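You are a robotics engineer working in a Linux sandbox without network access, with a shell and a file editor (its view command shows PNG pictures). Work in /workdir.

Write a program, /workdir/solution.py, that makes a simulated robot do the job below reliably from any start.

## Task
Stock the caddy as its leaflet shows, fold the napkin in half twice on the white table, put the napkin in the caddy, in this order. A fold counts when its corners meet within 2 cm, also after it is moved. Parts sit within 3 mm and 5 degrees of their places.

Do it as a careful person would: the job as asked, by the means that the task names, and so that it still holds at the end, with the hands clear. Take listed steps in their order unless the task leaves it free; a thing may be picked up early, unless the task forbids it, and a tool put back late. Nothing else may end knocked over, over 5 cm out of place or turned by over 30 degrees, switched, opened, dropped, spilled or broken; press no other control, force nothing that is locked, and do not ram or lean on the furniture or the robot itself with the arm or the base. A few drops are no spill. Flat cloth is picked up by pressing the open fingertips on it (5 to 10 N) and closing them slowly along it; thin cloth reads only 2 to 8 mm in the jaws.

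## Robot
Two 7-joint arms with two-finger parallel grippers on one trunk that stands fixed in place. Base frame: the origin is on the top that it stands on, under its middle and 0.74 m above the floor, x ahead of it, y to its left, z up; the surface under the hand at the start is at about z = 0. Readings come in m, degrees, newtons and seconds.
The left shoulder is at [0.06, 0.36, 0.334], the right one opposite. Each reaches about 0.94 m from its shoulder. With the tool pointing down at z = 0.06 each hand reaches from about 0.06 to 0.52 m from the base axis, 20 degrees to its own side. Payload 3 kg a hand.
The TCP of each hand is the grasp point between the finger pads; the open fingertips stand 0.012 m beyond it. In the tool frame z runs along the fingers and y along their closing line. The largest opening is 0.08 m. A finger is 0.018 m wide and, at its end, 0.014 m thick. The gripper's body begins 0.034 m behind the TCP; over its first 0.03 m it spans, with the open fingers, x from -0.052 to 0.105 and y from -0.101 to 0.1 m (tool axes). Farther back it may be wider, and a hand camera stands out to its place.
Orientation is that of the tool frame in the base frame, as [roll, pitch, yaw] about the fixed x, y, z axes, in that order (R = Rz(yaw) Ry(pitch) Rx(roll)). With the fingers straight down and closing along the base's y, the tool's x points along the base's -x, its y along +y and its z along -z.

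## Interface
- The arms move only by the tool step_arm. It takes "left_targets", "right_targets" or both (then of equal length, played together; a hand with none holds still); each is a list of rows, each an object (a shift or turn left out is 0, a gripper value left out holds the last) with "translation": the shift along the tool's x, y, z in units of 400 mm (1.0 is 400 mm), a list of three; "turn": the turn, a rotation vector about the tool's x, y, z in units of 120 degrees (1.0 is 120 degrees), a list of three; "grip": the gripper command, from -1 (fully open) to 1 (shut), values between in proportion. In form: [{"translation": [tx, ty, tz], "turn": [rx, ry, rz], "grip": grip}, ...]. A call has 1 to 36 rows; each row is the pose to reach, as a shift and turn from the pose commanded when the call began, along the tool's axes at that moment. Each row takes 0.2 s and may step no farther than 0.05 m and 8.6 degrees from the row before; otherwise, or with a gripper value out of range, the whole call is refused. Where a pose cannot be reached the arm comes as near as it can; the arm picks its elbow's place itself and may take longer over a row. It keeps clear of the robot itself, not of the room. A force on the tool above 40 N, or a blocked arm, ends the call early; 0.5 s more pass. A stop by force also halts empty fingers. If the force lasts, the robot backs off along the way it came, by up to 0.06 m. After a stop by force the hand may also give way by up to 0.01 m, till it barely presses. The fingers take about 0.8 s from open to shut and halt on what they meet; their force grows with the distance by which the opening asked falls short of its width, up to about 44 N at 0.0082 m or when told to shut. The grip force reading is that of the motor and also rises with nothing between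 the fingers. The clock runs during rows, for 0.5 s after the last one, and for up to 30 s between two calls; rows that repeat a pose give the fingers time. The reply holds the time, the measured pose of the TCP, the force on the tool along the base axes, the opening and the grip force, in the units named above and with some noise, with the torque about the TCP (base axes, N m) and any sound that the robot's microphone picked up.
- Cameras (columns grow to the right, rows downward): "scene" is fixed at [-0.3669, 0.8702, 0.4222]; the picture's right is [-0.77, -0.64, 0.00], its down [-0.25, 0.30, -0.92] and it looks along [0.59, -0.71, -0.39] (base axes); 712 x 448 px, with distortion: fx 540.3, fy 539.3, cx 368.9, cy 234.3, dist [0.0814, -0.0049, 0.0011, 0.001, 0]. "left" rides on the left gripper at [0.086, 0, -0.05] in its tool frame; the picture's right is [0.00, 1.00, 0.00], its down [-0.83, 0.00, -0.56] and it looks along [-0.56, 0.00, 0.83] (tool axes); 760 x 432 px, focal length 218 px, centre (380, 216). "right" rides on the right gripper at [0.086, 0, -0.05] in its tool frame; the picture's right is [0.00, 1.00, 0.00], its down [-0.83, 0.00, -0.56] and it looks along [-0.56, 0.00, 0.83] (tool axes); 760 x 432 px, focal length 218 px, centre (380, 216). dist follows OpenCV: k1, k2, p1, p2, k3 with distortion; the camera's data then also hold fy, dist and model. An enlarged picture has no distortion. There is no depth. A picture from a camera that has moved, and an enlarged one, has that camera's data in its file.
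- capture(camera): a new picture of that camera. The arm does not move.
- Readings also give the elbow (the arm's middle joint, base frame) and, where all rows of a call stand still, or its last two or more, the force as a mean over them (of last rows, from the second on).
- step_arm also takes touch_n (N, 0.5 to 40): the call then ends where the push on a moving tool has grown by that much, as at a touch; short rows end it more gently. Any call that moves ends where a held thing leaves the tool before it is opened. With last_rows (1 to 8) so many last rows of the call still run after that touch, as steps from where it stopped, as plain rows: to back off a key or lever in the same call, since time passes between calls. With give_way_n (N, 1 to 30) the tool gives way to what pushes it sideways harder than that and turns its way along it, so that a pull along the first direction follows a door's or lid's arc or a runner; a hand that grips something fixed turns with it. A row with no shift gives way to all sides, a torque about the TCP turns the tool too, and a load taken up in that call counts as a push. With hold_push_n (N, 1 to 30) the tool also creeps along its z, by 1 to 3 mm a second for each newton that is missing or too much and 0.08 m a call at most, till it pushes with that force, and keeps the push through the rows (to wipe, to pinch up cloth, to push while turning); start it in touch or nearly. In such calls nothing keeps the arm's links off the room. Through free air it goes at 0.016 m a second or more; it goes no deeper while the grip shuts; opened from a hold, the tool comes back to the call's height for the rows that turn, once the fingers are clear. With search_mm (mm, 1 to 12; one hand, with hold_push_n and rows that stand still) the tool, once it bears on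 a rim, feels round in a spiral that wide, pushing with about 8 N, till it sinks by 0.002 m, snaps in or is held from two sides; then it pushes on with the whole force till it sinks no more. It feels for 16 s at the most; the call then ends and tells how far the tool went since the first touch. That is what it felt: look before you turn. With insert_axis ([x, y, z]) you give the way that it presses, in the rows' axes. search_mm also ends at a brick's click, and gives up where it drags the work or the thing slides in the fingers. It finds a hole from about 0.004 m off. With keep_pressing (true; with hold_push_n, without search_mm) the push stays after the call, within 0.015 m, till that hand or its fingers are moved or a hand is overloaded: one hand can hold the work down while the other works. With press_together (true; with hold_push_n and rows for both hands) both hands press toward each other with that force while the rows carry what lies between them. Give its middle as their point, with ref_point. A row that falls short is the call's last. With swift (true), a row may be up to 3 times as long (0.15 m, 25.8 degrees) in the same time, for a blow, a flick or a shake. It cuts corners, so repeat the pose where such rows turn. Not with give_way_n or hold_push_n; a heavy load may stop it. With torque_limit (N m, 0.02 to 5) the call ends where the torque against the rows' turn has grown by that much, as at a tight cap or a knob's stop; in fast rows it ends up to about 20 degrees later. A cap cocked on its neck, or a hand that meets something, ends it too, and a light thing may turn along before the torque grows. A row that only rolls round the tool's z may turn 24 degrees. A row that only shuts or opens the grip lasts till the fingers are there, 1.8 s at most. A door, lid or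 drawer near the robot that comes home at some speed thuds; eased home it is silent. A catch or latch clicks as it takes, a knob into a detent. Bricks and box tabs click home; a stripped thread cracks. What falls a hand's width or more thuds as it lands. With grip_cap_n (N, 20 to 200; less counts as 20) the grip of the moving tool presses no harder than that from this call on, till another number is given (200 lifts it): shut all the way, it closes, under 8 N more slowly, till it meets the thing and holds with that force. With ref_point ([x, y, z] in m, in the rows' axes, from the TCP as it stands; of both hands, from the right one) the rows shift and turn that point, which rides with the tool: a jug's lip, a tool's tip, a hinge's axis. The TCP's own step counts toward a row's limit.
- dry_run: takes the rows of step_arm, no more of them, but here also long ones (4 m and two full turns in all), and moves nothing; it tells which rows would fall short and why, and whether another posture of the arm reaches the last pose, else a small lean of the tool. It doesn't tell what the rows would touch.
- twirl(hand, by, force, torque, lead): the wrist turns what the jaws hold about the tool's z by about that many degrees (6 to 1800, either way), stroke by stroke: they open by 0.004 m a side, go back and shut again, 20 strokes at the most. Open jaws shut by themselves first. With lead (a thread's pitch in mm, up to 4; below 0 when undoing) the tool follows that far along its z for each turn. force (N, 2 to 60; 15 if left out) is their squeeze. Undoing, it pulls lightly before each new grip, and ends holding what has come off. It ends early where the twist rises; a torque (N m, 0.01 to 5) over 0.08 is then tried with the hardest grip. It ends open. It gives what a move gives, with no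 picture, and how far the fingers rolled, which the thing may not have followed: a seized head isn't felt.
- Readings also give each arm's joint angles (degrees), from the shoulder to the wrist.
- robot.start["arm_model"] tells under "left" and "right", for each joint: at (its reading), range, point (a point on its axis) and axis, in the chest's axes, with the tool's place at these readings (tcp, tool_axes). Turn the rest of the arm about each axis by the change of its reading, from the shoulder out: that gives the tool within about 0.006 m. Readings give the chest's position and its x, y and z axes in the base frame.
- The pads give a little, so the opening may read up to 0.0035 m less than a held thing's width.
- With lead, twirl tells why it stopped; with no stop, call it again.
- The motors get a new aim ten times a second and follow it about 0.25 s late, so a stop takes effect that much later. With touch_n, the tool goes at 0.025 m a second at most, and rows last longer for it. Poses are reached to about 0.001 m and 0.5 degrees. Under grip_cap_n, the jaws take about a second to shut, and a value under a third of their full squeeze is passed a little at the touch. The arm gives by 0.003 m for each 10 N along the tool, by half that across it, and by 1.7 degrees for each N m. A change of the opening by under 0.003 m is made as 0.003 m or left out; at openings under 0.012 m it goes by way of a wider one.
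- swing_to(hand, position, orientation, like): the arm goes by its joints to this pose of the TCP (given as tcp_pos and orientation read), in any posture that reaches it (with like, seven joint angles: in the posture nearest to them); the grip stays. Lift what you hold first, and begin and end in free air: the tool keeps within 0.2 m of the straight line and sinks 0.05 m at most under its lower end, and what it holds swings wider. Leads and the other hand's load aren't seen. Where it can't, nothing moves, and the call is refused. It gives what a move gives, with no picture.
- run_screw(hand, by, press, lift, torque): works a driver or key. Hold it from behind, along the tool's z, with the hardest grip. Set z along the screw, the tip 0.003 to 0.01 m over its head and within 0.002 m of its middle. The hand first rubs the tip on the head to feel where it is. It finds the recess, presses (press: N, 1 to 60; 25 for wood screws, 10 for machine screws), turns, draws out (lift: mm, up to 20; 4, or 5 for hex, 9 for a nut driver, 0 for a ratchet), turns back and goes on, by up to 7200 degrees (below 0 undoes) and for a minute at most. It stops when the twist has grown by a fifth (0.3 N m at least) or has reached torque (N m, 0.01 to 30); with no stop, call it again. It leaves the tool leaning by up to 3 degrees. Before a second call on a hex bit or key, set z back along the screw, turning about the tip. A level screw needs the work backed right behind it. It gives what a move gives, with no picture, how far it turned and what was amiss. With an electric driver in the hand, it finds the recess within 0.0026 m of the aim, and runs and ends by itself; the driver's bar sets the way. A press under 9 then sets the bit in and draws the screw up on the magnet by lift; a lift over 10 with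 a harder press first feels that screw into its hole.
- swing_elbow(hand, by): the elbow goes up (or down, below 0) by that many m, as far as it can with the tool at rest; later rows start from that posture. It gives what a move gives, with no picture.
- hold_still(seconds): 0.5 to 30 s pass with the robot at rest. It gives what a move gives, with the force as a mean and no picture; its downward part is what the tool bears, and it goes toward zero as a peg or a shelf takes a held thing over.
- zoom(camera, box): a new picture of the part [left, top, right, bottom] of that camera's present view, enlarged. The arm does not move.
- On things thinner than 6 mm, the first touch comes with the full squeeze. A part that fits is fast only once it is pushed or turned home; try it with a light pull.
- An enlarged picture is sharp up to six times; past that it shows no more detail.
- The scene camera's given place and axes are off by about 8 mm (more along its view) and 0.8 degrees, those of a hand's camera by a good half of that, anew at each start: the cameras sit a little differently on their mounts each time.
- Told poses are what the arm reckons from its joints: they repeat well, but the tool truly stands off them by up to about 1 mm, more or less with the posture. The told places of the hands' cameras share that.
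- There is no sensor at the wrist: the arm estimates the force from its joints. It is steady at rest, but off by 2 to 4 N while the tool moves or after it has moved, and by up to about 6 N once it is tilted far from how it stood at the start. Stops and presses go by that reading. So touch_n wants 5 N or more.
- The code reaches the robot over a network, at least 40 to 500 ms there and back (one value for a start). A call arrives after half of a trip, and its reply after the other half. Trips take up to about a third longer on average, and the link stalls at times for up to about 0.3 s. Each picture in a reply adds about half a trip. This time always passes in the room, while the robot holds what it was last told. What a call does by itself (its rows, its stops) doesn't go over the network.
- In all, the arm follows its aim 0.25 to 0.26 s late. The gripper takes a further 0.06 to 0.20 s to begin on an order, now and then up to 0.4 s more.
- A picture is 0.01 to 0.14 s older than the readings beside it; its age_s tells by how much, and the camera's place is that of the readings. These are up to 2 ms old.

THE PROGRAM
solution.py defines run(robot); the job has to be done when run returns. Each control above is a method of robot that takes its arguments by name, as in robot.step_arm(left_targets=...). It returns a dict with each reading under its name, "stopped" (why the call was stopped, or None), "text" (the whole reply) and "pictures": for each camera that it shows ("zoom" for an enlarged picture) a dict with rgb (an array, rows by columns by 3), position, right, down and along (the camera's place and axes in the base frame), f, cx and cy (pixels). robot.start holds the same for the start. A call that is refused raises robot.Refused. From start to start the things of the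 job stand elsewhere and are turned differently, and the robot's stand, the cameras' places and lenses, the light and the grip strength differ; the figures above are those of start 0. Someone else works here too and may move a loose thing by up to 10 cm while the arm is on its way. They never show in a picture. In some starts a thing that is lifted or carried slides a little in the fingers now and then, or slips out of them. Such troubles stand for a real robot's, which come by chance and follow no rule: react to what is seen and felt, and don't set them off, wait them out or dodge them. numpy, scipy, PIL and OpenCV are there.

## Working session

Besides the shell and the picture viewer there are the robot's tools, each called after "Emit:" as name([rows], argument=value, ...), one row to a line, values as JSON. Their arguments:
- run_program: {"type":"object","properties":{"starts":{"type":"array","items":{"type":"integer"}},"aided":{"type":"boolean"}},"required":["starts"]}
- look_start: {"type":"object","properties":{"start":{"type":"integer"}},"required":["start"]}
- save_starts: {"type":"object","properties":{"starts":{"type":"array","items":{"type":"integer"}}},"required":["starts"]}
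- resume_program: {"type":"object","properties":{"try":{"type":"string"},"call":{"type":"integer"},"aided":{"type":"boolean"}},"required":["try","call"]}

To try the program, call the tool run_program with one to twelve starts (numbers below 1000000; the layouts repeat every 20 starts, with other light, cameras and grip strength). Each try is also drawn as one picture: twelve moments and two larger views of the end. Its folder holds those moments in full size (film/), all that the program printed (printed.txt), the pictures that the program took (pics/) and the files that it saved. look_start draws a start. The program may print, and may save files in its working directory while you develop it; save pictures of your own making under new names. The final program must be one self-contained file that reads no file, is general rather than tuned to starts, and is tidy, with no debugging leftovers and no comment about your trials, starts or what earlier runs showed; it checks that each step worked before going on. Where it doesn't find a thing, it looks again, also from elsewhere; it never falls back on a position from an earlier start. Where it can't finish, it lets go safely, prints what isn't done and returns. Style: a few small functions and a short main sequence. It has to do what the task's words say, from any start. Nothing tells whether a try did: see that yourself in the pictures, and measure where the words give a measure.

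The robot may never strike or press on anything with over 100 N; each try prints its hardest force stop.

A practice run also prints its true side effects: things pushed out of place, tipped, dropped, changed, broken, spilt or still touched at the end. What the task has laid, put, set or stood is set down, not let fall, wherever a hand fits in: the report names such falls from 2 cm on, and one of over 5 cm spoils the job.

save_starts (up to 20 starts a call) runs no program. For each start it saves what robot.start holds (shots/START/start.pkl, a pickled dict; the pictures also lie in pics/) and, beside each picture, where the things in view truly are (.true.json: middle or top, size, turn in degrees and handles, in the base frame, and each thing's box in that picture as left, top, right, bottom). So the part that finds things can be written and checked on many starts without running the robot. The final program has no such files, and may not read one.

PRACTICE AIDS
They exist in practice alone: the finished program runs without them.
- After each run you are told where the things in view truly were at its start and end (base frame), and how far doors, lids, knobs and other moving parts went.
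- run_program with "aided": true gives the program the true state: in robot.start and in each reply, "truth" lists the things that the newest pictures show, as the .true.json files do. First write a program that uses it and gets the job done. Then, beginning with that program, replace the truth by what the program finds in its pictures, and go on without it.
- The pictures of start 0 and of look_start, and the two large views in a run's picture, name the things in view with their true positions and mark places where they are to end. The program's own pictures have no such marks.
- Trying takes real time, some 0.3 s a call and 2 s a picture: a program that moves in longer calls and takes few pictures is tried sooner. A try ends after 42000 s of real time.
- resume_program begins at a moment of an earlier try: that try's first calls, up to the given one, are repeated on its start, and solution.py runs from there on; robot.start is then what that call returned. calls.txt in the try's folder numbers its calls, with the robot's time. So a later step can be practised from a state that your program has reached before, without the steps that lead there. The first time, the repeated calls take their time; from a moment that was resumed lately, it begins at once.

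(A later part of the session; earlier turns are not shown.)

Emit:
run_program(starts=[126,127,128,129,130,131,132,133,134,135,136,137])

```text
start 126: the program ran to its end; ended at 1438 s after 730 calls; force stops 2, the hardest at 40 N; side effects: none; picture: runs/123_start126/film.png
truly, at the start (base frame, m): white salt shaker middle [0.402, -0.447, 0.04], turned 90.0 degrees; black pepper shaker middle [0.402, -0.52, 0.04], turned 90.0 degrees; hot sauce bottle middle [0.402, -0.593, 0.064], turned -90.0 degrees; honey pot middle [0.328, -0.56, 0.031], turned 90.0 degrees; honey pot lid middle [0.328, -0.48, 0.021], turned 90.0 degrees; steel shaker cap middle [0.254, -0.447, 0.014], turned 90.0 degrees; steel shaker cap middle [0.254, -0.52, 0.014], turned 90.0 degrees; black sauce cap middle [0.254, -0.593, 0.015], turned 90.0 degrees; napkin middle [0.411, -0.239, 0.024], its own corners [[0.364, -0.354, 0.004], [0.411, -0.261, 0.001], [0.502, -0.132, 0.001], [0.342, -0.228, 0.006]], 22% lying open; white table top [0.365, -0.085, 0.0], turned -90.0 degrees; caddy top [0.328, -0.52, 0.006], turned -90.0 degrees; wooden table caddy middle [0.357, -0.52, 0.011], turned -90.0 degrees; leaflet middle [0.67, 0.295, 0.133], turned -87.0 degrees
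truly, at the end (base frame, m): white salt shaker middle [0.477, -0.432, 0.04], turned 90.0 degrees; black pepper shaker middle [0.478, -0.49, 0.04], turned 91.0 degrees; hot sauce bottle middle [0.478, -0.549, 0.064], turned -90.0 degrees; honey pot middle [0.477, -0.607, 0.031], turned 90.0 degrees; honey pot lid middle [0.477, -0.607, 0.065], turned 90.0 degrees; steel shaker cap middle [0.477, -0.432, 0.072], turned 90.0 degrees; steel shaker cap middle [0.478, -0.49, 0.072], turned 90.0 degrees; black sauce cap middle [0.478, -0.549, 0.115], turned 90.0 degrees; napkin middle [0.313, -0.513, 0.01], its own corners [[0.37, -0.421, 0.008], [0.369, -0.422, 0.007], [0.372, -0.418, 0.015], [0.369, -0.417, 0.015]], 25% lying open; caddy top [0.328, -0.52, 0.006], turned -90.0 degrees; wooden table caddy middle [0.357, -0.52, 0.011], turned -90.0 degrees; blue shorts middle [0.334, 0.352, 0.04], its own corners (two of the hem, then the upper outer ends) [[0.391, 0.168, 0.034], [0.407, 0.186, 0.042], [0.487, 0.3, 0.033], [0.487, 0.289, 0.042]], the middle of its top edge [0.495, 0.48, 0.048], 33% lying open; folded beige shorts middle [0.346, 0.325, 0.024], turned -89.0 degrees; folded grey shorts middle [0.338, 0.322, 0.008], turned -91.0 degrees; leaflet middle [0.67, 0.295, 0.133], turned -87.0 degrees
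Done: the caddy is stocked and the folded napkin lies in it.

start 127: the program ran to its end; ended at 761 s after 372 calls; force stops 0; side effects: none; picture: runs/123_start127/film.png
truly, at the start (base frame, m): white salt shaker middle [0.402, -0.447, 0.04], turned 90.0 degrees; black pepper shaker middle [0.402, -0.52, 0.04], turned 90.0 degrees; hot sauce bottle middle [0.402, -0.593, 0.064], turned -90.0 degrees; honey pot middle [0.328, -0.56, 0.031], turned 90.0 degrees; honey pot lid middle [0.328, -0.48, 0.021], turned 90.0 degrees; steel shaker cap middle [0.254, -0.447, 0.014], turned 90.0 degrees; steel shaker cap middle [0.254, -0.52, 0.014], turned 90.0 degrees; black sauce cap middle [0.254, -0.593, 0.015], turned 90.0 degrees; napkin middle [0.411, -0.239, 0.024], its own corners [[0.364, -0.354, 0.004], [0.411, -0.261, 0.001], [0.502, -0.132, 0.001], [0.342, -0.228, 0.006]], 22% lying open; white table top [0.365, -0.085, 0.0], turned -90.0 degrees; caddy top [0.328, -0.52, 0.006], turned -90.0 degrees; wooden table caddy middle [0.357, -0.52, 0.011], turned -90.0 degrees
truly, at the end (base frame, m): white salt shaker middle [0.476, -0.432, 0.04], turned 91.0 degrees; black pepper shaker middle [0.477, -0.489, 0.04], turned 92.0 degrees; hot sauce bottle middle [0.477, -0.549, 0.064], turned -90.0 degrees; honey pot middle [0.477, -0.606, 0.031], turned 90.0 degrees; honey pot lid middle [0.476, -0.606, 0.065], turned 90.0 degrees; steel shaker cap middle [0.476, -0.432, 0.072], turned 90.0 degrees; steel shaker cap middle [0.477, -0.489, 0.072], turned 90.0 degrees; black sauce cap middle [0.477, -0.549, 0.115], turned 90.0 degrees; napkin middle [0.311, -0.507, 0.01], its own corners [[0.365, -0.417, 0.015], [0.364, -0.413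, 0.014], [0.371, -0.411, 0.008], [0.372, -0.409, 0.007]], 26% lying open; white table top [0.365, -0.085, 0.0], turned -90.0 degrees; caddy top [0.328, -0.519, 0.006], turned -90.0 degrees; wooden table caddy middle [0.357, -0.519, 0.011], turned -90.0 degrees; blue shorts middle [0.334, 0.352, 0.04], its own corners (two of the hem, then the upper outer ends) [[0.391, 0.168, 0.034], [0.407, 0.186, 0.042], [0.487, 0.3, 0.033], [0.487, 0.289, 0.042]], the middle of its top edge [0.495, 0.48, 0.048], 33% lying open; folded beige shorts middle [0.346, 0.325, 0.024], turned -89.0 degrees; folded grey shorts middle [0.338, 0.322, 0.008], turned -91.0 degrees; leaflet middle [0.639, 0.263, 0.133], turned -93.0 degrees
Done: the caddy is stocked and the folded napkin lies in it.

start 128: the program ran to its end; ended at 2538 s after 1219 calls; force stops 1, the hardest at 40 N; side effects: none; picture: runs/123_start128/film.png
truly, at the start (base frame, m): white salt shaker middle [0.402, -0.447, 0.04], turned 90.0 degrees; black pepper shaker middle [0.402, -0.52, 0.04], turned 90.0 degrees; hot sauce bottle middle [0.402, -0.593, 0.064], turned -90.0 degrees; honey pot middle [0.328, -0.56, 0.031], turned 90.0 degrees; honey pot lid middle [0.328, -0.48, 0.021], turned 90.0 degrees; napkin middle [0.411, -0.239, 0.024], its own corners [[0.364, -0.354, 0.004], [0.411, -0.261, 0.001], [0.502, -0.132, 0.001], [0.342, -0.228, 0.006]], 22% lying open; white table top [0.365, -0.085, 0.0], turned -90.0 degrees; caddy top [0.328, -0.52, 0.006], turned -90.0 degrees; wooden table caddy middle [0.357, -0.52, 0.011], turned -90.0 degrees; leaflet middle [0.66, 0.186, 0.133], turned -88.0 degrees
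truly, at the end (base frame, m): white salt shaker middle [0.477, -0.433, 0.04], turned 91.0 degrees; black pepper shaker middle [0.478, -0.49, 0.04], turned 91.0 degrees; hot sauce bottle middle [0.477, -0.55, 0.064], turned -90.0 degrees; honey pot middle [0.477, -0.608, 0.031], turned 90.0 degrees; honey pot lid middle [0.476, -0.609, 0.065], turned 85.0 degrees; steel shaker cap middle [0.477, -0.433, 0.072], turned 91.0 degrees; steel shaker cap middle [0.478, -0.49, 0.072], turned 90.0 degrees; black sauce cap middle [0.477, -0.55, 0.115], turned 91.0 degrees; napkin middle [0.319, -0.523, 0.01], its own corners [[0.375, -0.433, 0.01], [0.374, -0.431, 0.007], [0.354, -0.419, 0.023], [0.347, -0.423, 0.02]], 25% lying open; white table top [0.365, -0.085, 0.0], turned -90.0 degrees; caddy top [0.328, -0.52, 0.006], turned -90.0 degrees; wooden table caddy middle [0.357, -0.52, 0.011], turned -90.0 degrees; blue shorts middle [0.334, 0.352, 0.04], its own corners (two of the hem, then the upper outer ends) [[0.391, 0.168, 0.034], [0.407, 0.186, 0.042], [0.487, 0.3, 0.033], [0.487, 0.289, 0.042]], the middle of its top edge [0.495, 0.48, 0.048], 33% lying open; folded beige shorts middle [0.346, 0.325, 0.024], turned -89.0 degrees; folded grey shorts middle [0.338, 0.322, 0.008], turned -91.0 degrees; leaflet middle [0.66, 0.186, 0.133], turned -88.0 degrees
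Done: the caddy is stocked and the folded napkin lies in it.

start 129: the program ran to its end; ended at 565 s after 326 calls; force stops 0; side effects: none; picture: runs/123_start129/film.png
truly, at the start (base frame, m): white salt shaker middle [0.402, -0.447, 0.04], turned 90.0 degrees; black pepper shaker middle [0.402, -0.52, 0.04], turned 90.0 degrees; hot sauce bottle middle [0.402, -0.593, 0.064], turned -90.0 degrees; honey pot middle [0.328, -0.56, 0.031], turned 90.0 degrees; honey pot lid middle [0.328, -0.48, 0.021], turned 90.0 degrees; steel shaker cap middle [0.254, -0.447, 0.014], turned 90.0 degrees; steel shaker cap middle [0.254, -0.52, 0.014], turned 90.0 degrees; black sauce cap middle [0.254, -0.593, 0.015], turned 90.0 degrees; napkin middle [0.411, -0.239, 0.024], its own corners [[0.363, -0.354, 0.004], [0.411, -0.261, 0.001], [0.502, -0.132, 0.001], [0.342, -0.228, 0.006]], 22% lying open; white table top [0.365, -0.085, 0.0], turned -90.0 degrees; caddy top [0.328, -0.52, 0.006], turned -90.0 degrees; wooden table caddy middle [0.357, -0.52, 0.011], turned -90.0 degrees; leaflet middle [0.627, 0.28, 0.133], turned -89.0 degrees
truly, at the end (base frame, m): white salt shaker middle [0.477, -0.432, 0.04], turned 91.0 degrees; black pepper shaker middle [0.478, -0.49, 0.04], turned 91.0 degrees; hot sauce bottle middle [0.478, -0.549, 0.064], turned -90.0 degrees; honey pot middle [0.477, -0.606, 0.031], turned 90.0 degrees; honey pot lid middle [0.478, -0.606, 0.065], turned 90.0 degrees; steel shaker cap middle [0.477, -0.432, 0.072], turned 90.0 degrees; steel shaker cap middle [0.478, -0.49, 0.072], turned 90.0 degrees; black sauce cap middle [0.478, -0.549, 0.115], turned 93.0 degrees; napkin middle [0.321, -0.512, 0.01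], its own corners [[0.378, -0.431, 0.016], [0.384, -0.423, 0.016], [0.387, -0.419, 0.011], [0.388, -0.421, 0.01]], 26% lying open; caddy top [0.328, -0.52, 0.006], turned -90.0 degrees; wooden table caddy middle [0.357, -0.52, 0.011], turned -90.0 degrees; blue shorts middle [0.334, 0.352, 0.04], its own corners (two of the hem, then the upper outer ends) [[0.391, 0.168, 0.034], [0.407, 0.186, 0.042], [0.487, 0.3, 0.033], [0.487, 0.289, 0.042]], the middle of its top edge [0.495, 0.479, 0.048], 33% lying open; folded beige shorts middle [0.346, 0.325, 0.024], turned -89.0 degrees; folded grey shorts middle [0.338, 0.322, 0.008], turned -91.0 degrees; leaflet middle [0.627, 0.28, 0.133], turned -89.0 degrees
Done: the caddy is stocked and the folded napkin lies in it.

start 130: the program ran to its end; ended at 580 s after 324 calls; force stops 0; side effects: none; picture: runs/123_start130/film.png
truly, at the start (base frame, m): white salt shaker middle [0.402, -0.447, 0.04], turned 90.0 degrees; black pepper shaker middle [0.402, -0.52, 0.04], turned 90.0 degrees; hot sauce bottle middle [0.402, -0.593, 0.064], turned -90.0 degrees; honey pot middle [0.328, -0.56, 0.031], turned 90.0 degrees; honey pot lid middle [0.328, -0.48, 0.021], turned 90.0 degrees; steel shaker cap middle [0.254, -0.447, 0.014], turned 90.0 degrees; steel shaker cap middle [0.254, -0.52, 0.014], turned 90.0 degrees; black sauce cap middle [0.254, -0.593, 0.015], turned 90.0 degrees; napkin middle [0.411, -0.239, 0.024], its own corners [[0.364, -0.354, 0.004], [0.411, -0.261, 0.001], [0.502, -0.132, 0.001], [0.342, -0.228, 0.006]], 22% lying open; white table top [0.365, -0.085, 0.0], turned -90.0 degrees; caddy top [0.328, -0.52, 0.006], turned -90.0 degrees; wooden table caddy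 middle [0.357, -0.52, 0.011], turned -90.0 degrees; leaflet middle [0.64, 0.301, 0.133], turned -91.0 degrees
truly, at the end (base frame, m): white salt shaker middle [0.478, -0.432, 0.04], turned 90.0 degrees; black pepper shaker middle [0.478, -0.491, 0.04], turned 90.0 degrees; hot sauce bottle middle [0.478, -0.549, 0.064], turned -90.0 degrees; honey pot middle [0.478, -0.606, 0.031], turned 90.0 degrees; honey pot lid middle [0.478, -0.607, 0.065], turned 90.0 degrees; steel shaker cap middle [0.478, -0.432, 0.072], turned 89.0 degrees; steel shaker cap middle [0.478, -0.491, 0.072], turned 90.0 degrees; black sauce cap middle [0.478, -0.549, 0.115], turned 90.0 degrees; napkin middle [0.31, -0.506, 0.01], its own corners [[0.364, -0.416, 0.014], [0.363, -0.41, 0.014], [0.366, -0.407, 0.009], [0.367, -0.406, 0.008]], 26% lying open; white table top [0.365, -0.085, 0.0], turned -90.0 degrees; caddy top [0.329, -0.52, 0.006], turned -90.0 degrees; wooden table caddy middle [0.358, -0.52, 0.011], turned -90.0 degrees; blue shorts middle [0.334, 0.352, 0.04], its own corners (two of the hem, then the upper outer ends) [[0.391, 0.168, 0.034], [0.407, 0.186, 0.042], [0.487, 0.3, 0.033], [0.487, 0.289, 0.042]], the middle of its top edge [0.495, 0.48, 0.048], 33% lying open; folded beige shorts middle [0.346, 0.325, 0.024], turned -89.0 degrees; folded grey shorts middle [0.338, 0.322, 0.008], turned -91.0 degrees; leaflet middle [0.64, 0.301, 0.133], turned -91.0 degrees
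Done: the caddy is stocked and the folded napkin lies in it.

start 131: the program ran to its end; ended at 553 s after 326 calls; force stops 0; side effects: none; picture: runs/123_start131/film.png
truly, at the start (base frame, m): white salt shaker middle [0.402, -0.447, 0.04], turned 90.0 degrees; black pepper shaker middle [0.402, -0.52, 0.04], turned 90.0 degrees; hot sauce bottle middle [0.402, -0.593, 0.064], turned -90.0 degrees; honey pot middle [0.328, -0.56, 0.031], turned 90.0 degrees; honey pot lid middle [0.328, -0.48, 0.021], turned 90.0 degrees; steel shaker cap middle [0.254, -0.447, 0.014], turned 90.0 degrees; steel shaker cap middle [0.254, -0.52, 0.014], turned 90.0 degrees; black sauce cap middle [0.254, -0.593, 0.015], turned 90.0 degrees; napkin middle [0.411, -0.239, 0.024], its own corners [[0.364, -0.354, 0.004], [0.411, -0.261, 0.001], [0.502, -0.132, 0.001], [0.342, -0.228, 0.006]], 22% lying open; white table top [0.365, -0.085, 0.0], turned -90.0 degrees; caddy top [0.328, -0.52, 0.006], turned -90.0 degrees; wooden table caddy middle [0.357, -0.52, 0.011], turned -90.0 degrees; leaflet middle [0.65, 0.236, 0.133], turned -101.0 degrees
truly, at the end (base frame, m): white salt shaker middle [0.476, -0.432, 0.04], turned 92.0 degrees; black pepper shaker middle [0.478, -0.49, 0.04], turned 91.0 degrees; hot sauce bottle middle [0.478, -0.549, 0.064], turned -91.0 degrees; honey pot middle [0.478, -0.606, 0.031], turned 90.0 degrees; honey pot lid middle [0.479, -0.607, 0.065], turned 89.0 degrees; steel shaker cap middle [0.476, -0.432, 0.072], turned 93.0 degrees; steel shaker cap middle [0.478, -0.49, 0.072], turned 90.0 degrees; black sauce cap middle [0.478, -0.549, 0.115], turned 91.0 degrees; napkin middle [0.325, -0.514,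 0.01], its own corners [[0.385, -0.432, 0.018], [0.384, -0.423, 0.015], [0.392, -0.424, 0.009], [0.39, -0.422, 0.009]], 25% lying open; white table top [0.365, -0.085, 0.0], turned -90.0 degrees; caddy top [0.328, -0.52, 0.006], turned -90.0 degrees; wooden table caddy middle [0.357, -0.52, 0.011], turned -90.0 degrees; blue shorts middle [0.334, 0.352, 0.04], its own corners (two of the hem, then the upper outer ends) [[0.391, 0.168, 0.034], [0.407, 0.186, 0.042], [0.487, 0.3, 0.033], [0.487, 0.289, 0.042]], the middle of its top edge [0.495, 0.48, 0.048], 33% lying open; folded beige shorts middle [0.346, 0.325, 0.024], turned -89.0 degrees; folded grey shorts middle [0.338, 0.322, 0.008], turned -91.0 degrees; leaflet middle [0.65, 0.236, 0.133], turned -101.0 degrees
Done: the caddy is stocked and the folded napkin lies in it.

start 132: the program ran to its end; ended at 568 s after 330 calls; force stops 0; side effects: none; picture: runs/123_start132/film.png
truly, at the start (base frame, m): white salt shaker middle [0.402, -0.447, 0.04], turned 90.0 degrees; black pepper shaker middle [0.402, -0.52, 0.04], turned 90.0 degrees; hot sauce bottle middle [0.402, -0.593, 0.064], turned -90.0 degrees; honey pot middle [0.328, -0.56, 0.031], turned 90.0 degrees; honey pot lid middle [0.328, -0.48, 0.021], turned 90.0 degrees; steel shaker cap middle [0.254, -0.447, 0.014], turned 90.0 degrees; steel shaker cap middle [0.254, -0.52, 0.014], turned 90.0 degrees; black sauce cap middle [0.254, -0.593, 0.015], turned 90.0 degrees; napkin middle [0.411, -0.239, 0.024], its own corners [[0.364, -0.354, 0.004], [0.411, -0.261, 0.001], [0.502, -0.132, 0.001], [0.342, -0.228, 0.006]], 22% lying open; white table top [0.365, -0.085, 0.0], turned -90.0 degrees; caddy top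 [0.328, -0.52, 0.006], turned -90.0 degrees; wooden table caddy middle [0.357, -0.52, 0.011], turned -90.0 degrees; leaflet middle [0.625, 0.179, 0.133], turned -93.0 degrees
truly, at the end (base frame, m): white salt shaker middle [0.477, -0.432, 0.04], turned 90.0 degrees; black pepper shaker middle [0.478, -0.49, 0.04], turned 90.0 degrees; hot sauce bottle middle [0.477, -0.548, 0.064], turned -90.0 degrees; honey pot middle [0.477, -0.606, 0.031], turned 90.0 degrees; honey pot lid middle [0.477, -0.606, 0.065], turned 90.0 degrees; steel shaker cap middle [0.477, -0.432, 0.072], turned 90.0 degrees; steel shaker cap middle [0.478, -0.49, 0.072], turned 90.0 degrees; black sauce cap middle [0.477, -0.548, 0.115], turned 91.0 degrees; napkin middle [0.311, -0.511, 0.009], its own corners [[0.371, -0.426, 0.014], [0.367, -0.418, 0.009], [0.375, -0.42, 0.008], [0.375, -0.416, 0.007]], 26% lying open; white table top [0.365, -0.085, 0.0], turned -90.0 degrees; caddy top [0.328, -0.52, 0.006], turned -90.0 degrees; wooden table caddy middle [0.357, -0.52, 0.011], turned -90.0 degrees; blue shorts middle [0.334, 0.352, 0.04], its own corners (two of the hem, then the upper outer ends) [[0.391, 0.168, 0.034], [0.407, 0.186, 0.042], [0.487, 0.3, 0.033], [0.487, 0.289, 0.042]], the middle of its top edge [0.495, 0.48, 0.048], 33% lying open; folded beige shorts middle [0.346, 0.325, 0.024], turned -89.0 degrees; folded grey shorts middle [0.338, 0.322, 0.008], turned -91.0 degrees; leaflet middle [0.625, 0.179, 0.133], turned -93.0 degrees
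Done: the caddy is stocked and the folded napkin lies in it.

start 133: the program ran to its end; ended at 670 s after 374 calls; force stops 0; side effects: none; picture: runs/123_start133/film.png
truly, at the start (base frame, m): white salt shaker middle [0.402, -0.447, 0.04], turned 90.0 degrees; black pepper shaker middle [0.402, -0.52, 0.04], turned 90.0 degrees; hot sauce bottle middle [0.402, -0.593, 0.064], turned -90.0 degrees; honey pot middle [0.328, -0.56, 0.031], turned 90.0 degrees; honey pot lid middle [0.328, -0.48, 0.021], turned 90.0 degrees; steel shaker cap middle [0.254, -0.447, 0.014], turned 90.0 degrees; steel shaker cap middle [0.254, -0.52, 0.014], turned 90.0 degrees; black sauce cap middle [0.254, -0.593, 0.015], turned 90.0 degrees; napkin middle [0.411, -0.239, 0.024], its own corners [[0.364, -0.354, 0.004], [0.411, -0.261, 0.001], [0.502, -0.132, 0.001], [0.342, -0.228, 0.006]], 22% lying open; white table top [0.365, -0.085, 0.0], turned -90.0 degrees; caddy top [0.328, -0.52, 0.006], turned -90.0 degrees; wooden table caddy middle [0.357, -0.52, 0.011], turned -90.0 degrees; leaflet middle [0.671, 0.192, 0.133], turned -86.0 degrees
truly, at the end (base frame, m): white salt shaker middle [0.478, -0.433, 0.04], turned 91.0 degrees; black pepper shaker middle [0.477, -0.491, 0.04], turned 91.0 degrees; hot sauce bottle middle [0.478, -0.55, 0.064], turned -90.0 degrees; honey pot middle [0.478, -0.607, 0.031], turned 90.0 degrees; honey pot lid middle [0.478, -0.608, 0.065], turned 90.0 degrees; steel shaker cap middle [0.478, -0.433, 0.072], turned 90.0 degrees; steel shaker cap middle [0.477, -0.491, 0.072], turned 90.0 degrees; black sauce cap middle [0.478, -0.55, 0.115], turned 88.0 degrees; napkin middle [0.326, -0.516,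 0.01], its own corners [[0.391, -0.439, 0.018], [0.391, -0.429, 0.018], [0.396, -0.428, 0.009], [0.395, -0.426, 0.008]], 26% lying open; white table top [0.365, -0.085, 0.0], turned -90.0 degrees; caddy top [0.328, -0.52, 0.006], turned -90.0 degrees; wooden table caddy middle [0.357, -0.52, 0.011], turned -90.0 degrees; blue shorts middle [0.334, 0.352, 0.04], its own corners (two of the hem, then the upper outer ends) [[0.391, 0.168, 0.034], [0.407, 0.186, 0.042], [0.487, 0.3, 0.033], [0.487, 0.289, 0.042]], the middle of its top edge [0.495, 0.48, 0.048], 33% lying open; folded beige shorts middle [0.346, 0.325, 0.024], turned -89.0 degrees; folded grey shorts middle [0.338, 0.322, 0.008], turned -91.0 degrees; leaflet middle [0.671, 0.192, 0.133], turned -86.0 degrees
Done: the caddy is stocked and the folded napkin lies in it.

start 134: the program ran to its end; ended at 636 s after 332 calls; force stops 0; side effects: none; picture: runs/123_start134/film.png
truly, at the start (base frame, m): white salt shaker middle [0.402, -0.447, 0.04], turned 90.0 degrees; black pepper shaker middle [0.402, -0.52, 0.04], turned 90.0 degrees; hot sauce bottle middle [0.402, -0.593, 0.064], turned -90.0 degrees; honey pot middle [0.328, -0.56, 0.031], turned 90.0 degrees; honey pot lid middle [0.328, -0.48, 0.021], turned 90.0 degrees; steel shaker cap middle [0.254, -0.447, 0.014], turned 90.0 degrees; steel shaker cap middle [0.254, -0.52, 0.014], turned 90.0 degrees; black sauce cap middle [0.254, -0.593, 0.015], turned 90.0 degrees; napkin middle [0.411, -0.239, 0.024], its own corners [[0.364, -0.354, 0.004], [0.411, -0.261, 0.001], [0.502, -0.132, 0.001], [0.342, -0.228, 0.006]], 22% lying open; white table top [0.365, -0.085, 0.0], turned -90.0 degrees; caddy top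 [0.328, -0.52, 0.006], turned -90.0 degrees; wooden table caddy middle [0.357, -0.52, 0.011], turned -90.0 degrees; leaflet middle [0.643, 0.239, 0.133], turned -94.0 degrees
truly, at the end (base frame, m): white salt shaker middle [0.478, -0.433, 0.04], turned 90.0 degrees; black pepper shaker middle [0.478, -0.491, 0.04], turned 91.0 degrees; hot sauce bottle middle [0.477, -0.548, 0.064], turned -90.0 degrees; honey pot middle [0.478, -0.606, 0.031], turned 90.0 degrees; honey pot lid middle [0.478, -0.607, 0.065], turned 90.0 degrees; steel shaker cap middle [0.478, -0.433, 0.072], turned 91.0 degrees; steel shaker cap middle [0.478, -0.491, 0.072], turned 89.0 degrees; black sauce cap middle [0.477, -0.548, 0.115], turned 90.0 degrees; napkin middle [0.322, -0.512, 0.01], its own corners [[0.385, -0.422, 0.012], [0.383, -0.418, 0.013], [0.379, -0.415, 0.014], [0.377, -0.417, 0.007]], 25% lying open; white table top [0.365, -0.085, 0.0], turned -90.0 degrees; caddy top [0.328, -0.52, 0.006], turned -90.0 degrees; wooden table caddy middle [0.357, -0.52, 0.011], turned -90.0 degrees; blue shorts middle [0.334, 0.352, 0.04], its own corners (two of the hem, then the upper outer ends) [[0.391, 0.168, 0.034], [0.407, 0.186, 0.042], [0.487, 0.3, 0.033], [0.487, 0.289, 0.042]], the middle of its top edge [0.495, 0.48, 0.048], 33% lying open; folded beige shorts middle [0.346, 0.325, 0.024], turned -89.0 degrees; folded grey shorts middle [0.338, 0.322, 0.008], turned -91.0 degrees; leaflet middle [0.643, 0.239, 0.133], turned -94.0 degrees
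Done: the caddy is stocked and the folded napkin lies in it.

start 135: the program ran to its end; ended at 624 s after 326 calls; force stops 0; side effects: none; picture: runs/123_start135/film.png
truly, at the start (base frame, m): white salt shaker middle [0.402, -0.447, 0.04], turned 90.0 degrees; black pepper shaker middle [0.402, -0.52, 0.04], turned 90.0 degrees; hot sauce bottle middle [0.402, -0.593, 0.064], turned -90.0 degrees; honey pot middle [0.328, -0.56, 0.031], turned 90.0 degrees; honey pot lid middle [0.328, -0.48, 0.021], turned 90.0 degrees; steel shaker cap middle [0.254, -0.447, 0.014], turned 90.0 degrees; steel shaker cap middle [0.254, -0.52, 0.014], turned 90.0 degrees; black sauce cap middle [0.254, -0.593, 0.015], turned 90.0 degrees; napkin middle [0.411, -0.239, 0.024], its own corners [[0.364, -0.354, 0.004], [0.411, -0.261, 0.001], [0.502, -0.132, 0.001], [0.342, -0.228, 0.006]], 22% lying open; white table top [0.365, -0.085, 0.0], turned -90.0 degrees; caddy top [0.328, -0.52, 0.006], turned -90.0 degrees; wooden table caddy middle [0.357, -0.52, 0.011], turned -90.0 degrees; leaflet middle [0.673, 0.241, 0.133], turned -88.0 degrees
truly, at the end (base frame, m): white salt shaker middle [0.477, -0.432, 0.04], turned 90.0 degrees; black pepper shaker middle [0.478, -0.49, 0.04], turned 91.0 degrees; hot sauce bottle middle [0.478, -0.548, 0.064], turned -90.0 degrees; steel shaker cap middle [0.477, -0.432, 0.072], turned 90.0 degrees; steel shaker cap middle [0.478, -0.49, 0.072], turned 89.0 degrees; napkin middle [0.333, -0.126, 0.003], its own corners [[0.383, -0.245, 0.003], [0.511, -0.253, 0.001], [0.431, 0.067, 0.004], [0.173, 0.013, 0.007]], 74% lying open; white table top [0.365, -0.085, 0.0], turned -90.0 degrees;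 caddy top [0.328, -0.52, 0.006], turned -90.0 degrees; leaflet middle [0.673, 0.241, 0.133], turned -88.0 degrees; folded beige shorts middle [0.346, 0.325, 0.024], turned -89.0 degrees; blue shorts middle [0.334, 0.352, 0.04], its own corners (two of the hem, then the upper outer ends) [[0.391, 0.168, 0.034], [0.407, 0.186, 0.042], [0.487, 0.3, 0.033], [0.487, 0.289, 0.042]], the middle of its top edge [0.495, 0.48, 0.048], 33% lying open; folded grey shorts middle [0.338, 0.322, 0.008], turned -91.0 degrees
Not done: the napkin does not lie folded twice in the caddy, because the left arm cannot make a move safely.

start 136: the program ran to its end; ended at 633 s after 317 calls; force stops 0; side effects: none; picture: runs/123_start136/film.png
truly, at the start (base frame, m): white salt shaker middle [0.402, -0.447, 0.04], turned 90.0 degrees; black pepper shaker middle [0.402, -0.52, 0.04], turned 90.0 degrees; hot sauce bottle middle [0.402, -0.593, 0.064], turned -90.0 degrees; honey pot middle [0.328, -0.56, 0.031], turned 90.0 degrees; honey pot lid middle [0.328, -0.48, 0.021], turned 90.0 degrees; steel shaker cap middle [0.254, -0.447, 0.014], turned 90.0 degrees; steel shaker cap middle [0.254, -0.52, 0.014], turned 90.0 degrees; black sauce cap middle [0.254, -0.593, 0.015], turned 90.0 degrees; napkin middle [0.411, -0.239, 0.024], its own corners [[0.364, -0.354, 0.004], [0.411, -0.261, 0.001], [0.502, -0.132, 0.001], [0.342, -0.228, 0.006]], 22% lying open; white table top [0.365, -0.085, 0.0], turned -90.0 degrees; caddy top [0.328, -0.52, 0.006], turned -90.0 degrees; wooden table caddy middle [0.357, -0.52, 0.011], turned -90.0 degrees
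truly, at the end (base frame, m): white salt shaker middle [0.478, -0.432, 0.04], turned 91.0 degrees; black pepper shaker middle [0.479, -0.491, 0.04], turned 91.0 degrees; hot sauce bottle middle [0.479, -0.55, 0.064], turned -90.0 degrees; honey pot middle [0.479, -0.606, 0.031], turned 91.0 degrees; honey pot lid middle [0.48, -0.607, 0.065], turned 90.0 degrees; steel shaker cap middle [0.478, -0.432, 0.072], turned 90.0 degrees; steel shaker cap middle [0.479, -0.491, 0.072], turned 90.0 degrees; black sauce cap middle [0.479, -0.55, 0.115], turned 93.0 degrees; napkin middle [0.325, -0.509, 0.01], its own corners [[0.391, -0.425, 0.014], [0.387, -0.418, 0.015], [0.385, -0.419, 0.011], [0.388, -0.413, 0.008]], 26% lying open; caddy top [0.329, -0.52, 0.006], turned -90.0 degrees; wooden table caddy middle [0.358, -0.52, 0.011], turned -90.0 degrees; blue shorts middle [0.334, 0.352, 0.04], its own corners (two of the hem, then the upper outer ends) [[0.391, 0.168, 0.034], [0.407, 0.186, 0.042], [0.487, 0.3, 0.033], [0.487, 0.289, 0.042]], the middle of its top edge [0.495, 0.48, 0.048], 33% lying open; folded beige shorts middle [0.346, 0.325, 0.024], turned -89.0 degrees; folded grey shorts middle [0.338, 0.322, 0.008], turned -91.0 degrees; leaflet middle [0.643, 0.296, 0.133], turned -94.0 degrees
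Done: the caddy is stocked and the folded napkin lies in it.

start 137: the program ran to its end; ended at 1479 s after 736 calls; force stops 0; side effects: none; picture: runs/123_start137/film.png
truly, at the start (base frame, m): white salt shaker middle [0.402, -0.447, 0.04], turned 90.0 degrees; black pepper shaker middle [0.402, -0.52, 0.04], turned 90.0 degrees; hot sauce bottle middle [0.402, -0.593, 0.064], turned -90.0 degrees; honey pot middle [0.328, -0.56, 0.031], turned 90.0 degrees; honey pot lid middle [0.328, -0.48, 0.021], turned 90.0 degrees; steel shaker cap middle [0.254, -0.447, 0.014], turned 90.0 degrees; steel shaker cap middle [0.254, -0.52, 0.014], turned 90.0 degrees; black sauce cap middle [0.254, -0.593, 0.015], turned 90.0 degrees; napkin middle [0.411, -0.239, 0.024], its own corners [[0.364, -0.354, 0.004], [0.411, -0.261, 0.001], [0.502, -0.132, 0.001], [0.342, -0.228, 0.006]], 22% lying open; white table top [0.365, -0.085, 0.0], turned -90.0 degrees; caddy top [0.328, -0.52, 0.006], turned -90.0 degrees; wooden table caddy middle [0.357, -0.52, 0.011], turned -90.0 degrees; leaflet middle [0.675, 0.244, 0.133], turned -88.0 degrees
truly, at the end (base frame, m): white salt shaker middle [0.477, -0.433, 0.04], turned 91.0 degrees; black pepper shaker middle [0.477, -0.491, 0.04], turned 90.0 degrees; hot sauce bottle middle [0.478, -0.55, 0.064], turned -90.0 degrees; honey pot middle [0.478, -0.607, 0.031], turned 90.0 degrees; honey pot lid middle [0.478, -0.608, 0.065], turned 90.0 degrees; steel shaker cap middle [0.477, -0.433, 0.072], turned 90.0 degrees; steel shaker cap middle [0.477, -0.491, 0.072], turned 90.0 degrees; black sauce cap middle [0.478, -0.55, 0.115], turned 90.0 degrees; napkin middle [0.321, -0.518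, 0.011], its own corners [[0.38, -0.42, 0.008], [0.373, -0.426, 0.012], [0.378, -0.429, 0.02], [0.381, -0.421, 0.007]], 24% lying open; white table top [0.365, -0.085, 0.0], turned -90.0 degrees; caddy top [0.328, -0.52, 0.006], turned -90.0 degrees; wooden table caddy middle [0.357, -0.52, 0.011], turned -90.0 degrees; blue shorts middle [0.334, 0.352, 0.04], its own corners (two of the hem, then the upper outer ends) [[0.391, 0.168, 0.034], [0.407, 0.186, 0.042], [0.487, 0.3, 0.033], [0.487, 0.289, 0.042]], the middle of its top edge [0.495, 0.48, 0.048], 33% lying open; folded beige shorts middle [0.346, 0.325, 0.024], turned -89.0 degrees; folded grey shorts middle [0.338, 0.322, 0.008], turned -91.0 degrees; leaflet middle [0.675, 0.244, 0.133], turned -88.0 degrees
Done: the caddy is stocked and the folded napkin lies in it.
```

```bash
cd /workdir && cat > gapsd2.py <<'EOF'
D={126:[[0.37, -0.421, 0.008], [0.369, -0.422, 0.007], [0.372, -0.418, 0.015], [0.369, -0.417, 0.015]],
127:[[0.365, -0.417, 0.015], [0.364, -0.413, 0.014], [0.371, -0.411, 0.008], [0.372, -0.409, 0.007]],
128:[[0.375, -0.433, 0.01], [0.374, -0.431, 0.007], [0.354, -0.419, 0.023], [0.347, -0.423, 0.02]],
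129:[[0.378, -0.431, 0.016], [0.384, -0.423, 0.016], [0.387, -0.419, 0.011], [0.388, -0.421, 0.01]],
130:[[0.364, -0.416, 0.014], [0.363, -0.41, 0.014], [0.366, -0.407, 0.009], [0.367, -0.406, 0.008]],
131:[[0.385, -0.432, 0.018], [0.384, -0.423, 0.015], [0.392, -0.424, 0.009], [0.39, -0.422, 0.009]],
132:[[0.371, -0.426, 0.014], [0.367, -0.418, 0.009], [0.375, -0.42, 0.008], [0.375, -0.416, 0.007]],
133:[[0.391, -0.439, 0.018], [0.391, -0.429, 0.018], [0.396, -0.428, 0.009], [0.395, -0.426, 0.008]],
134:[[0.385, -0.422, 0.012], [0.383, -0.418, 0.013], [0.379, -0.415, 0.014], [0.377, -0.417, 0.007]],
136:[[0.391, -0.425, 0.014], [0.387, -0.418, 0.015], [0.385, -0.419, 0.011], [0.388, -0.413, 0.008]],
137:[[0.38, -0.42, 0.008], [0.373, -0.426, 0.012], [0.378, -0.429, 0.02], [0.381, -0.421, 0.007]]}
if __name__=='__main__':
    import numpy as np
    from scipy.spatial.distance import pdist
    for k,c in D.items(): c=np.array(c); print(k,'3D %.1f xy %.1f'%(1e3*pdist(c).max(),1e3*pdist(c[:,:2]).max()))
EOF
python3 gapsd2.py
tail -40 runs/123_start135/calls.txt | cut -c1-260; cat v4.py
```

```text
126 3D 9.4 xy 5.0
127 3D 13.3 xy 10.6
128 3D 31.4 xy 29.7
129 3D 15.8 xy 15.0
130 3D 12.0 xy 10.4
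131 3D 14.4 xy 11.2
132 3D 12.8 xy 10.8
133 3D 16.9 xy 13.6
134 3D 10.7 xy 9.4
136 3D 13.7 xy 12.4
137 3D 15.6 xy 9.4
267 540.8 s step_arm
268 543.5 s step_arm
269 544.7 s step_arm
270 548.5 s step_arm
271 549.6 s step_arm
272 553.9 s step_arm
273 555.8 s step_arm
274 557.8 s step_arm
275 560.3 s step_arm
276 565.0 s swing_to
277 565.6 s zoom
278 569.3 s swing_to
279 571.2 s step_arm
280 572.3 s step_arm
281 578.7 s step_arm
282 580.8 s step_arm
283 582.9 s step_arm
284 584.2 s step_arm
285 586.0 s step_arm
286 589.5 s step_arm
287 591.2 s swing_elbow
288 592.9 s swing_elbow
289 594.5 s swing_elbow
290 596.3 s swing_elbow
291 597.9 s swing_elbow
292 599.7 s swing_elbow
293 601.5 s swing_elbow
294 603.2 s swing_elbow
295 605.0 s swing_elbow
296 606.6 s swing_elbow
297 608.4 s swing_elbow
298 610.0 s swing_elbow
299 611.6 s swing_elbow
300 613.2 s swing_elbow
301 614.9 s swing_elbow
302 616.6 s swing_elbow
303 618.3 s swing_elbow
304 619.9 s swing_elbow
305 621.6 s swing_elbow
306 623.2 s swing_elbow
"""v4.py run start... : all overview pictures of final-build runs"""
from v2b import *
run=sys.argv[1]; rows=[]
for s in sys.argv[2:]:
    T=[float(l.split()[1]) for l in open(f'runs/{run}_start{s}/calls.txt') if l.split()[-1]=='zoom']; fs=zooms(run,s); cells=[]
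    for f,t in zip(fs,T):
        v=view(f); ov=abs(v.place[1]+0.21)<0.02 and abs(v.place[2]-0.376)<0.02; tr=abs(v.place[1]+0.5)<0.02 and abs(v.place[2]-0.336)<0.01
        if ov or tr:
            b=(S.Chart(v,S.BENCH,0.3,0.002,0.003) if ov else S.Chart(v,(0.328,-0.52),0.15,0.01,0.0015)).rgb[:200,:200,::-1].astype(np.uint8).copy()
            cv2.putText(b,f'{s} {t:.0f}',(3,16),0,0.5,(0,160,0),2); cells.append(b)
    while len(cells)%10: cells.append(0*cells[0])
    rows+=[np.hstack(cells[i:i+10]) for i in range(0,len(cells),10)]
cv2.imwrite('view/m.jpg',np.vstack(rows))
```

View /workdir/runs/123_start135/film.png

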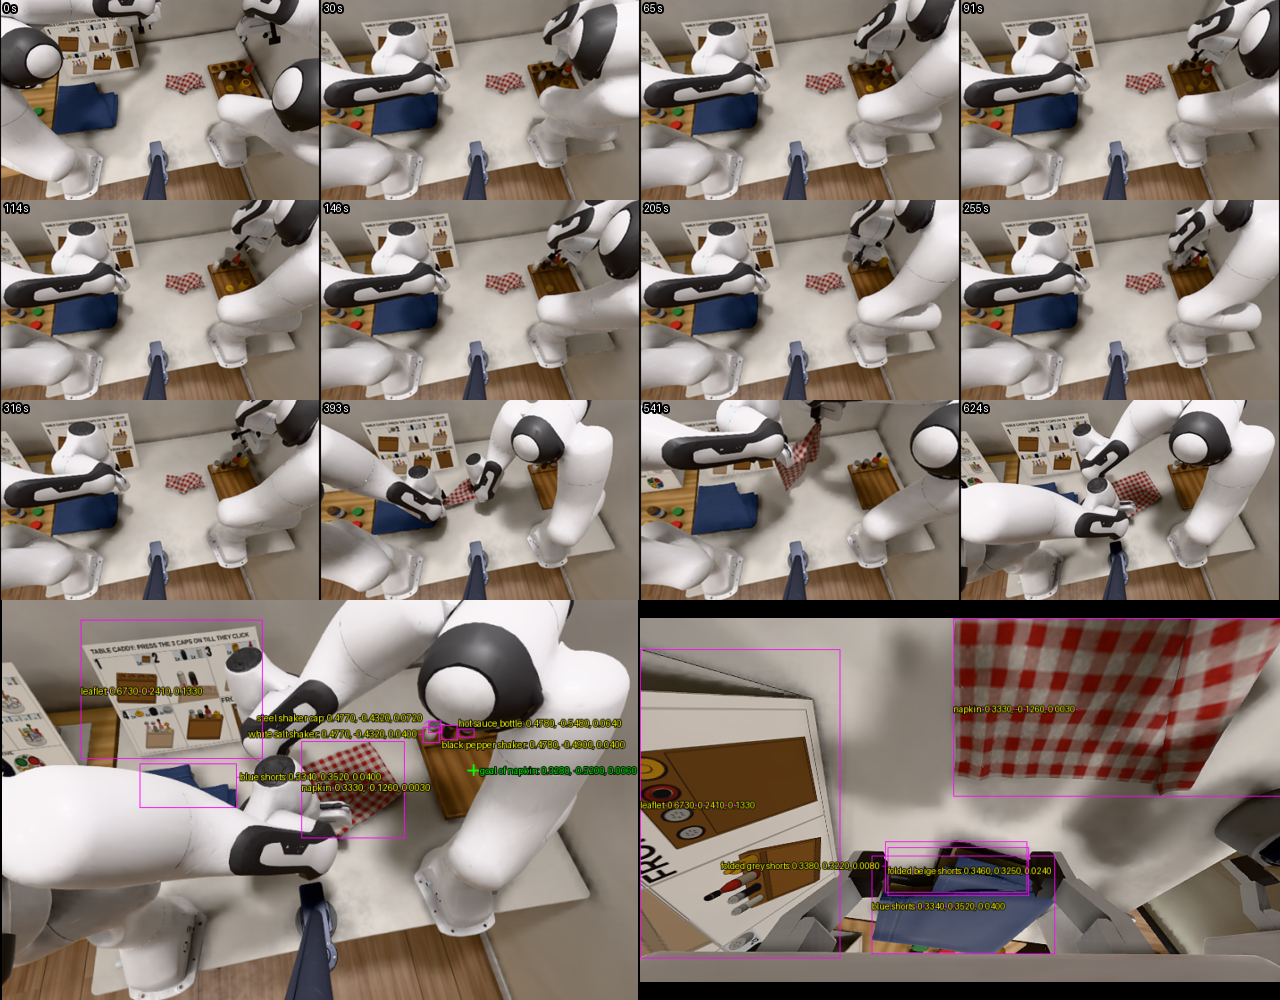

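```bash
cd /workdir && ls runs/123_start135 runs/123_start135/film; ls runs/123_start135/pics | tail -8; cat runs/123_start135/printed.txt; python3 v4.py 123 135 128
```

```text
runs/123_start135:
calls.txt
film
film.png
pics
printed.txt
solution.py

runs/123_start135/film:
00_0s.png
01_30s.png
02_65s.png
03_91s.png
04_114s.png
05_146s.png
06_205s.png
07_255s.png
08_316s.png
09_393s.png
10_541s.png
11_624s.png
287_zoom.json
287_zoom.png
294_zoom.json
294_zoom.png
306_zoom.json
306_zoom.png
323_zoom.json
323_zoom.png
Not done: the napkin does not lie folded twice in the caddy, because the left arm cannot make a move safely.
```

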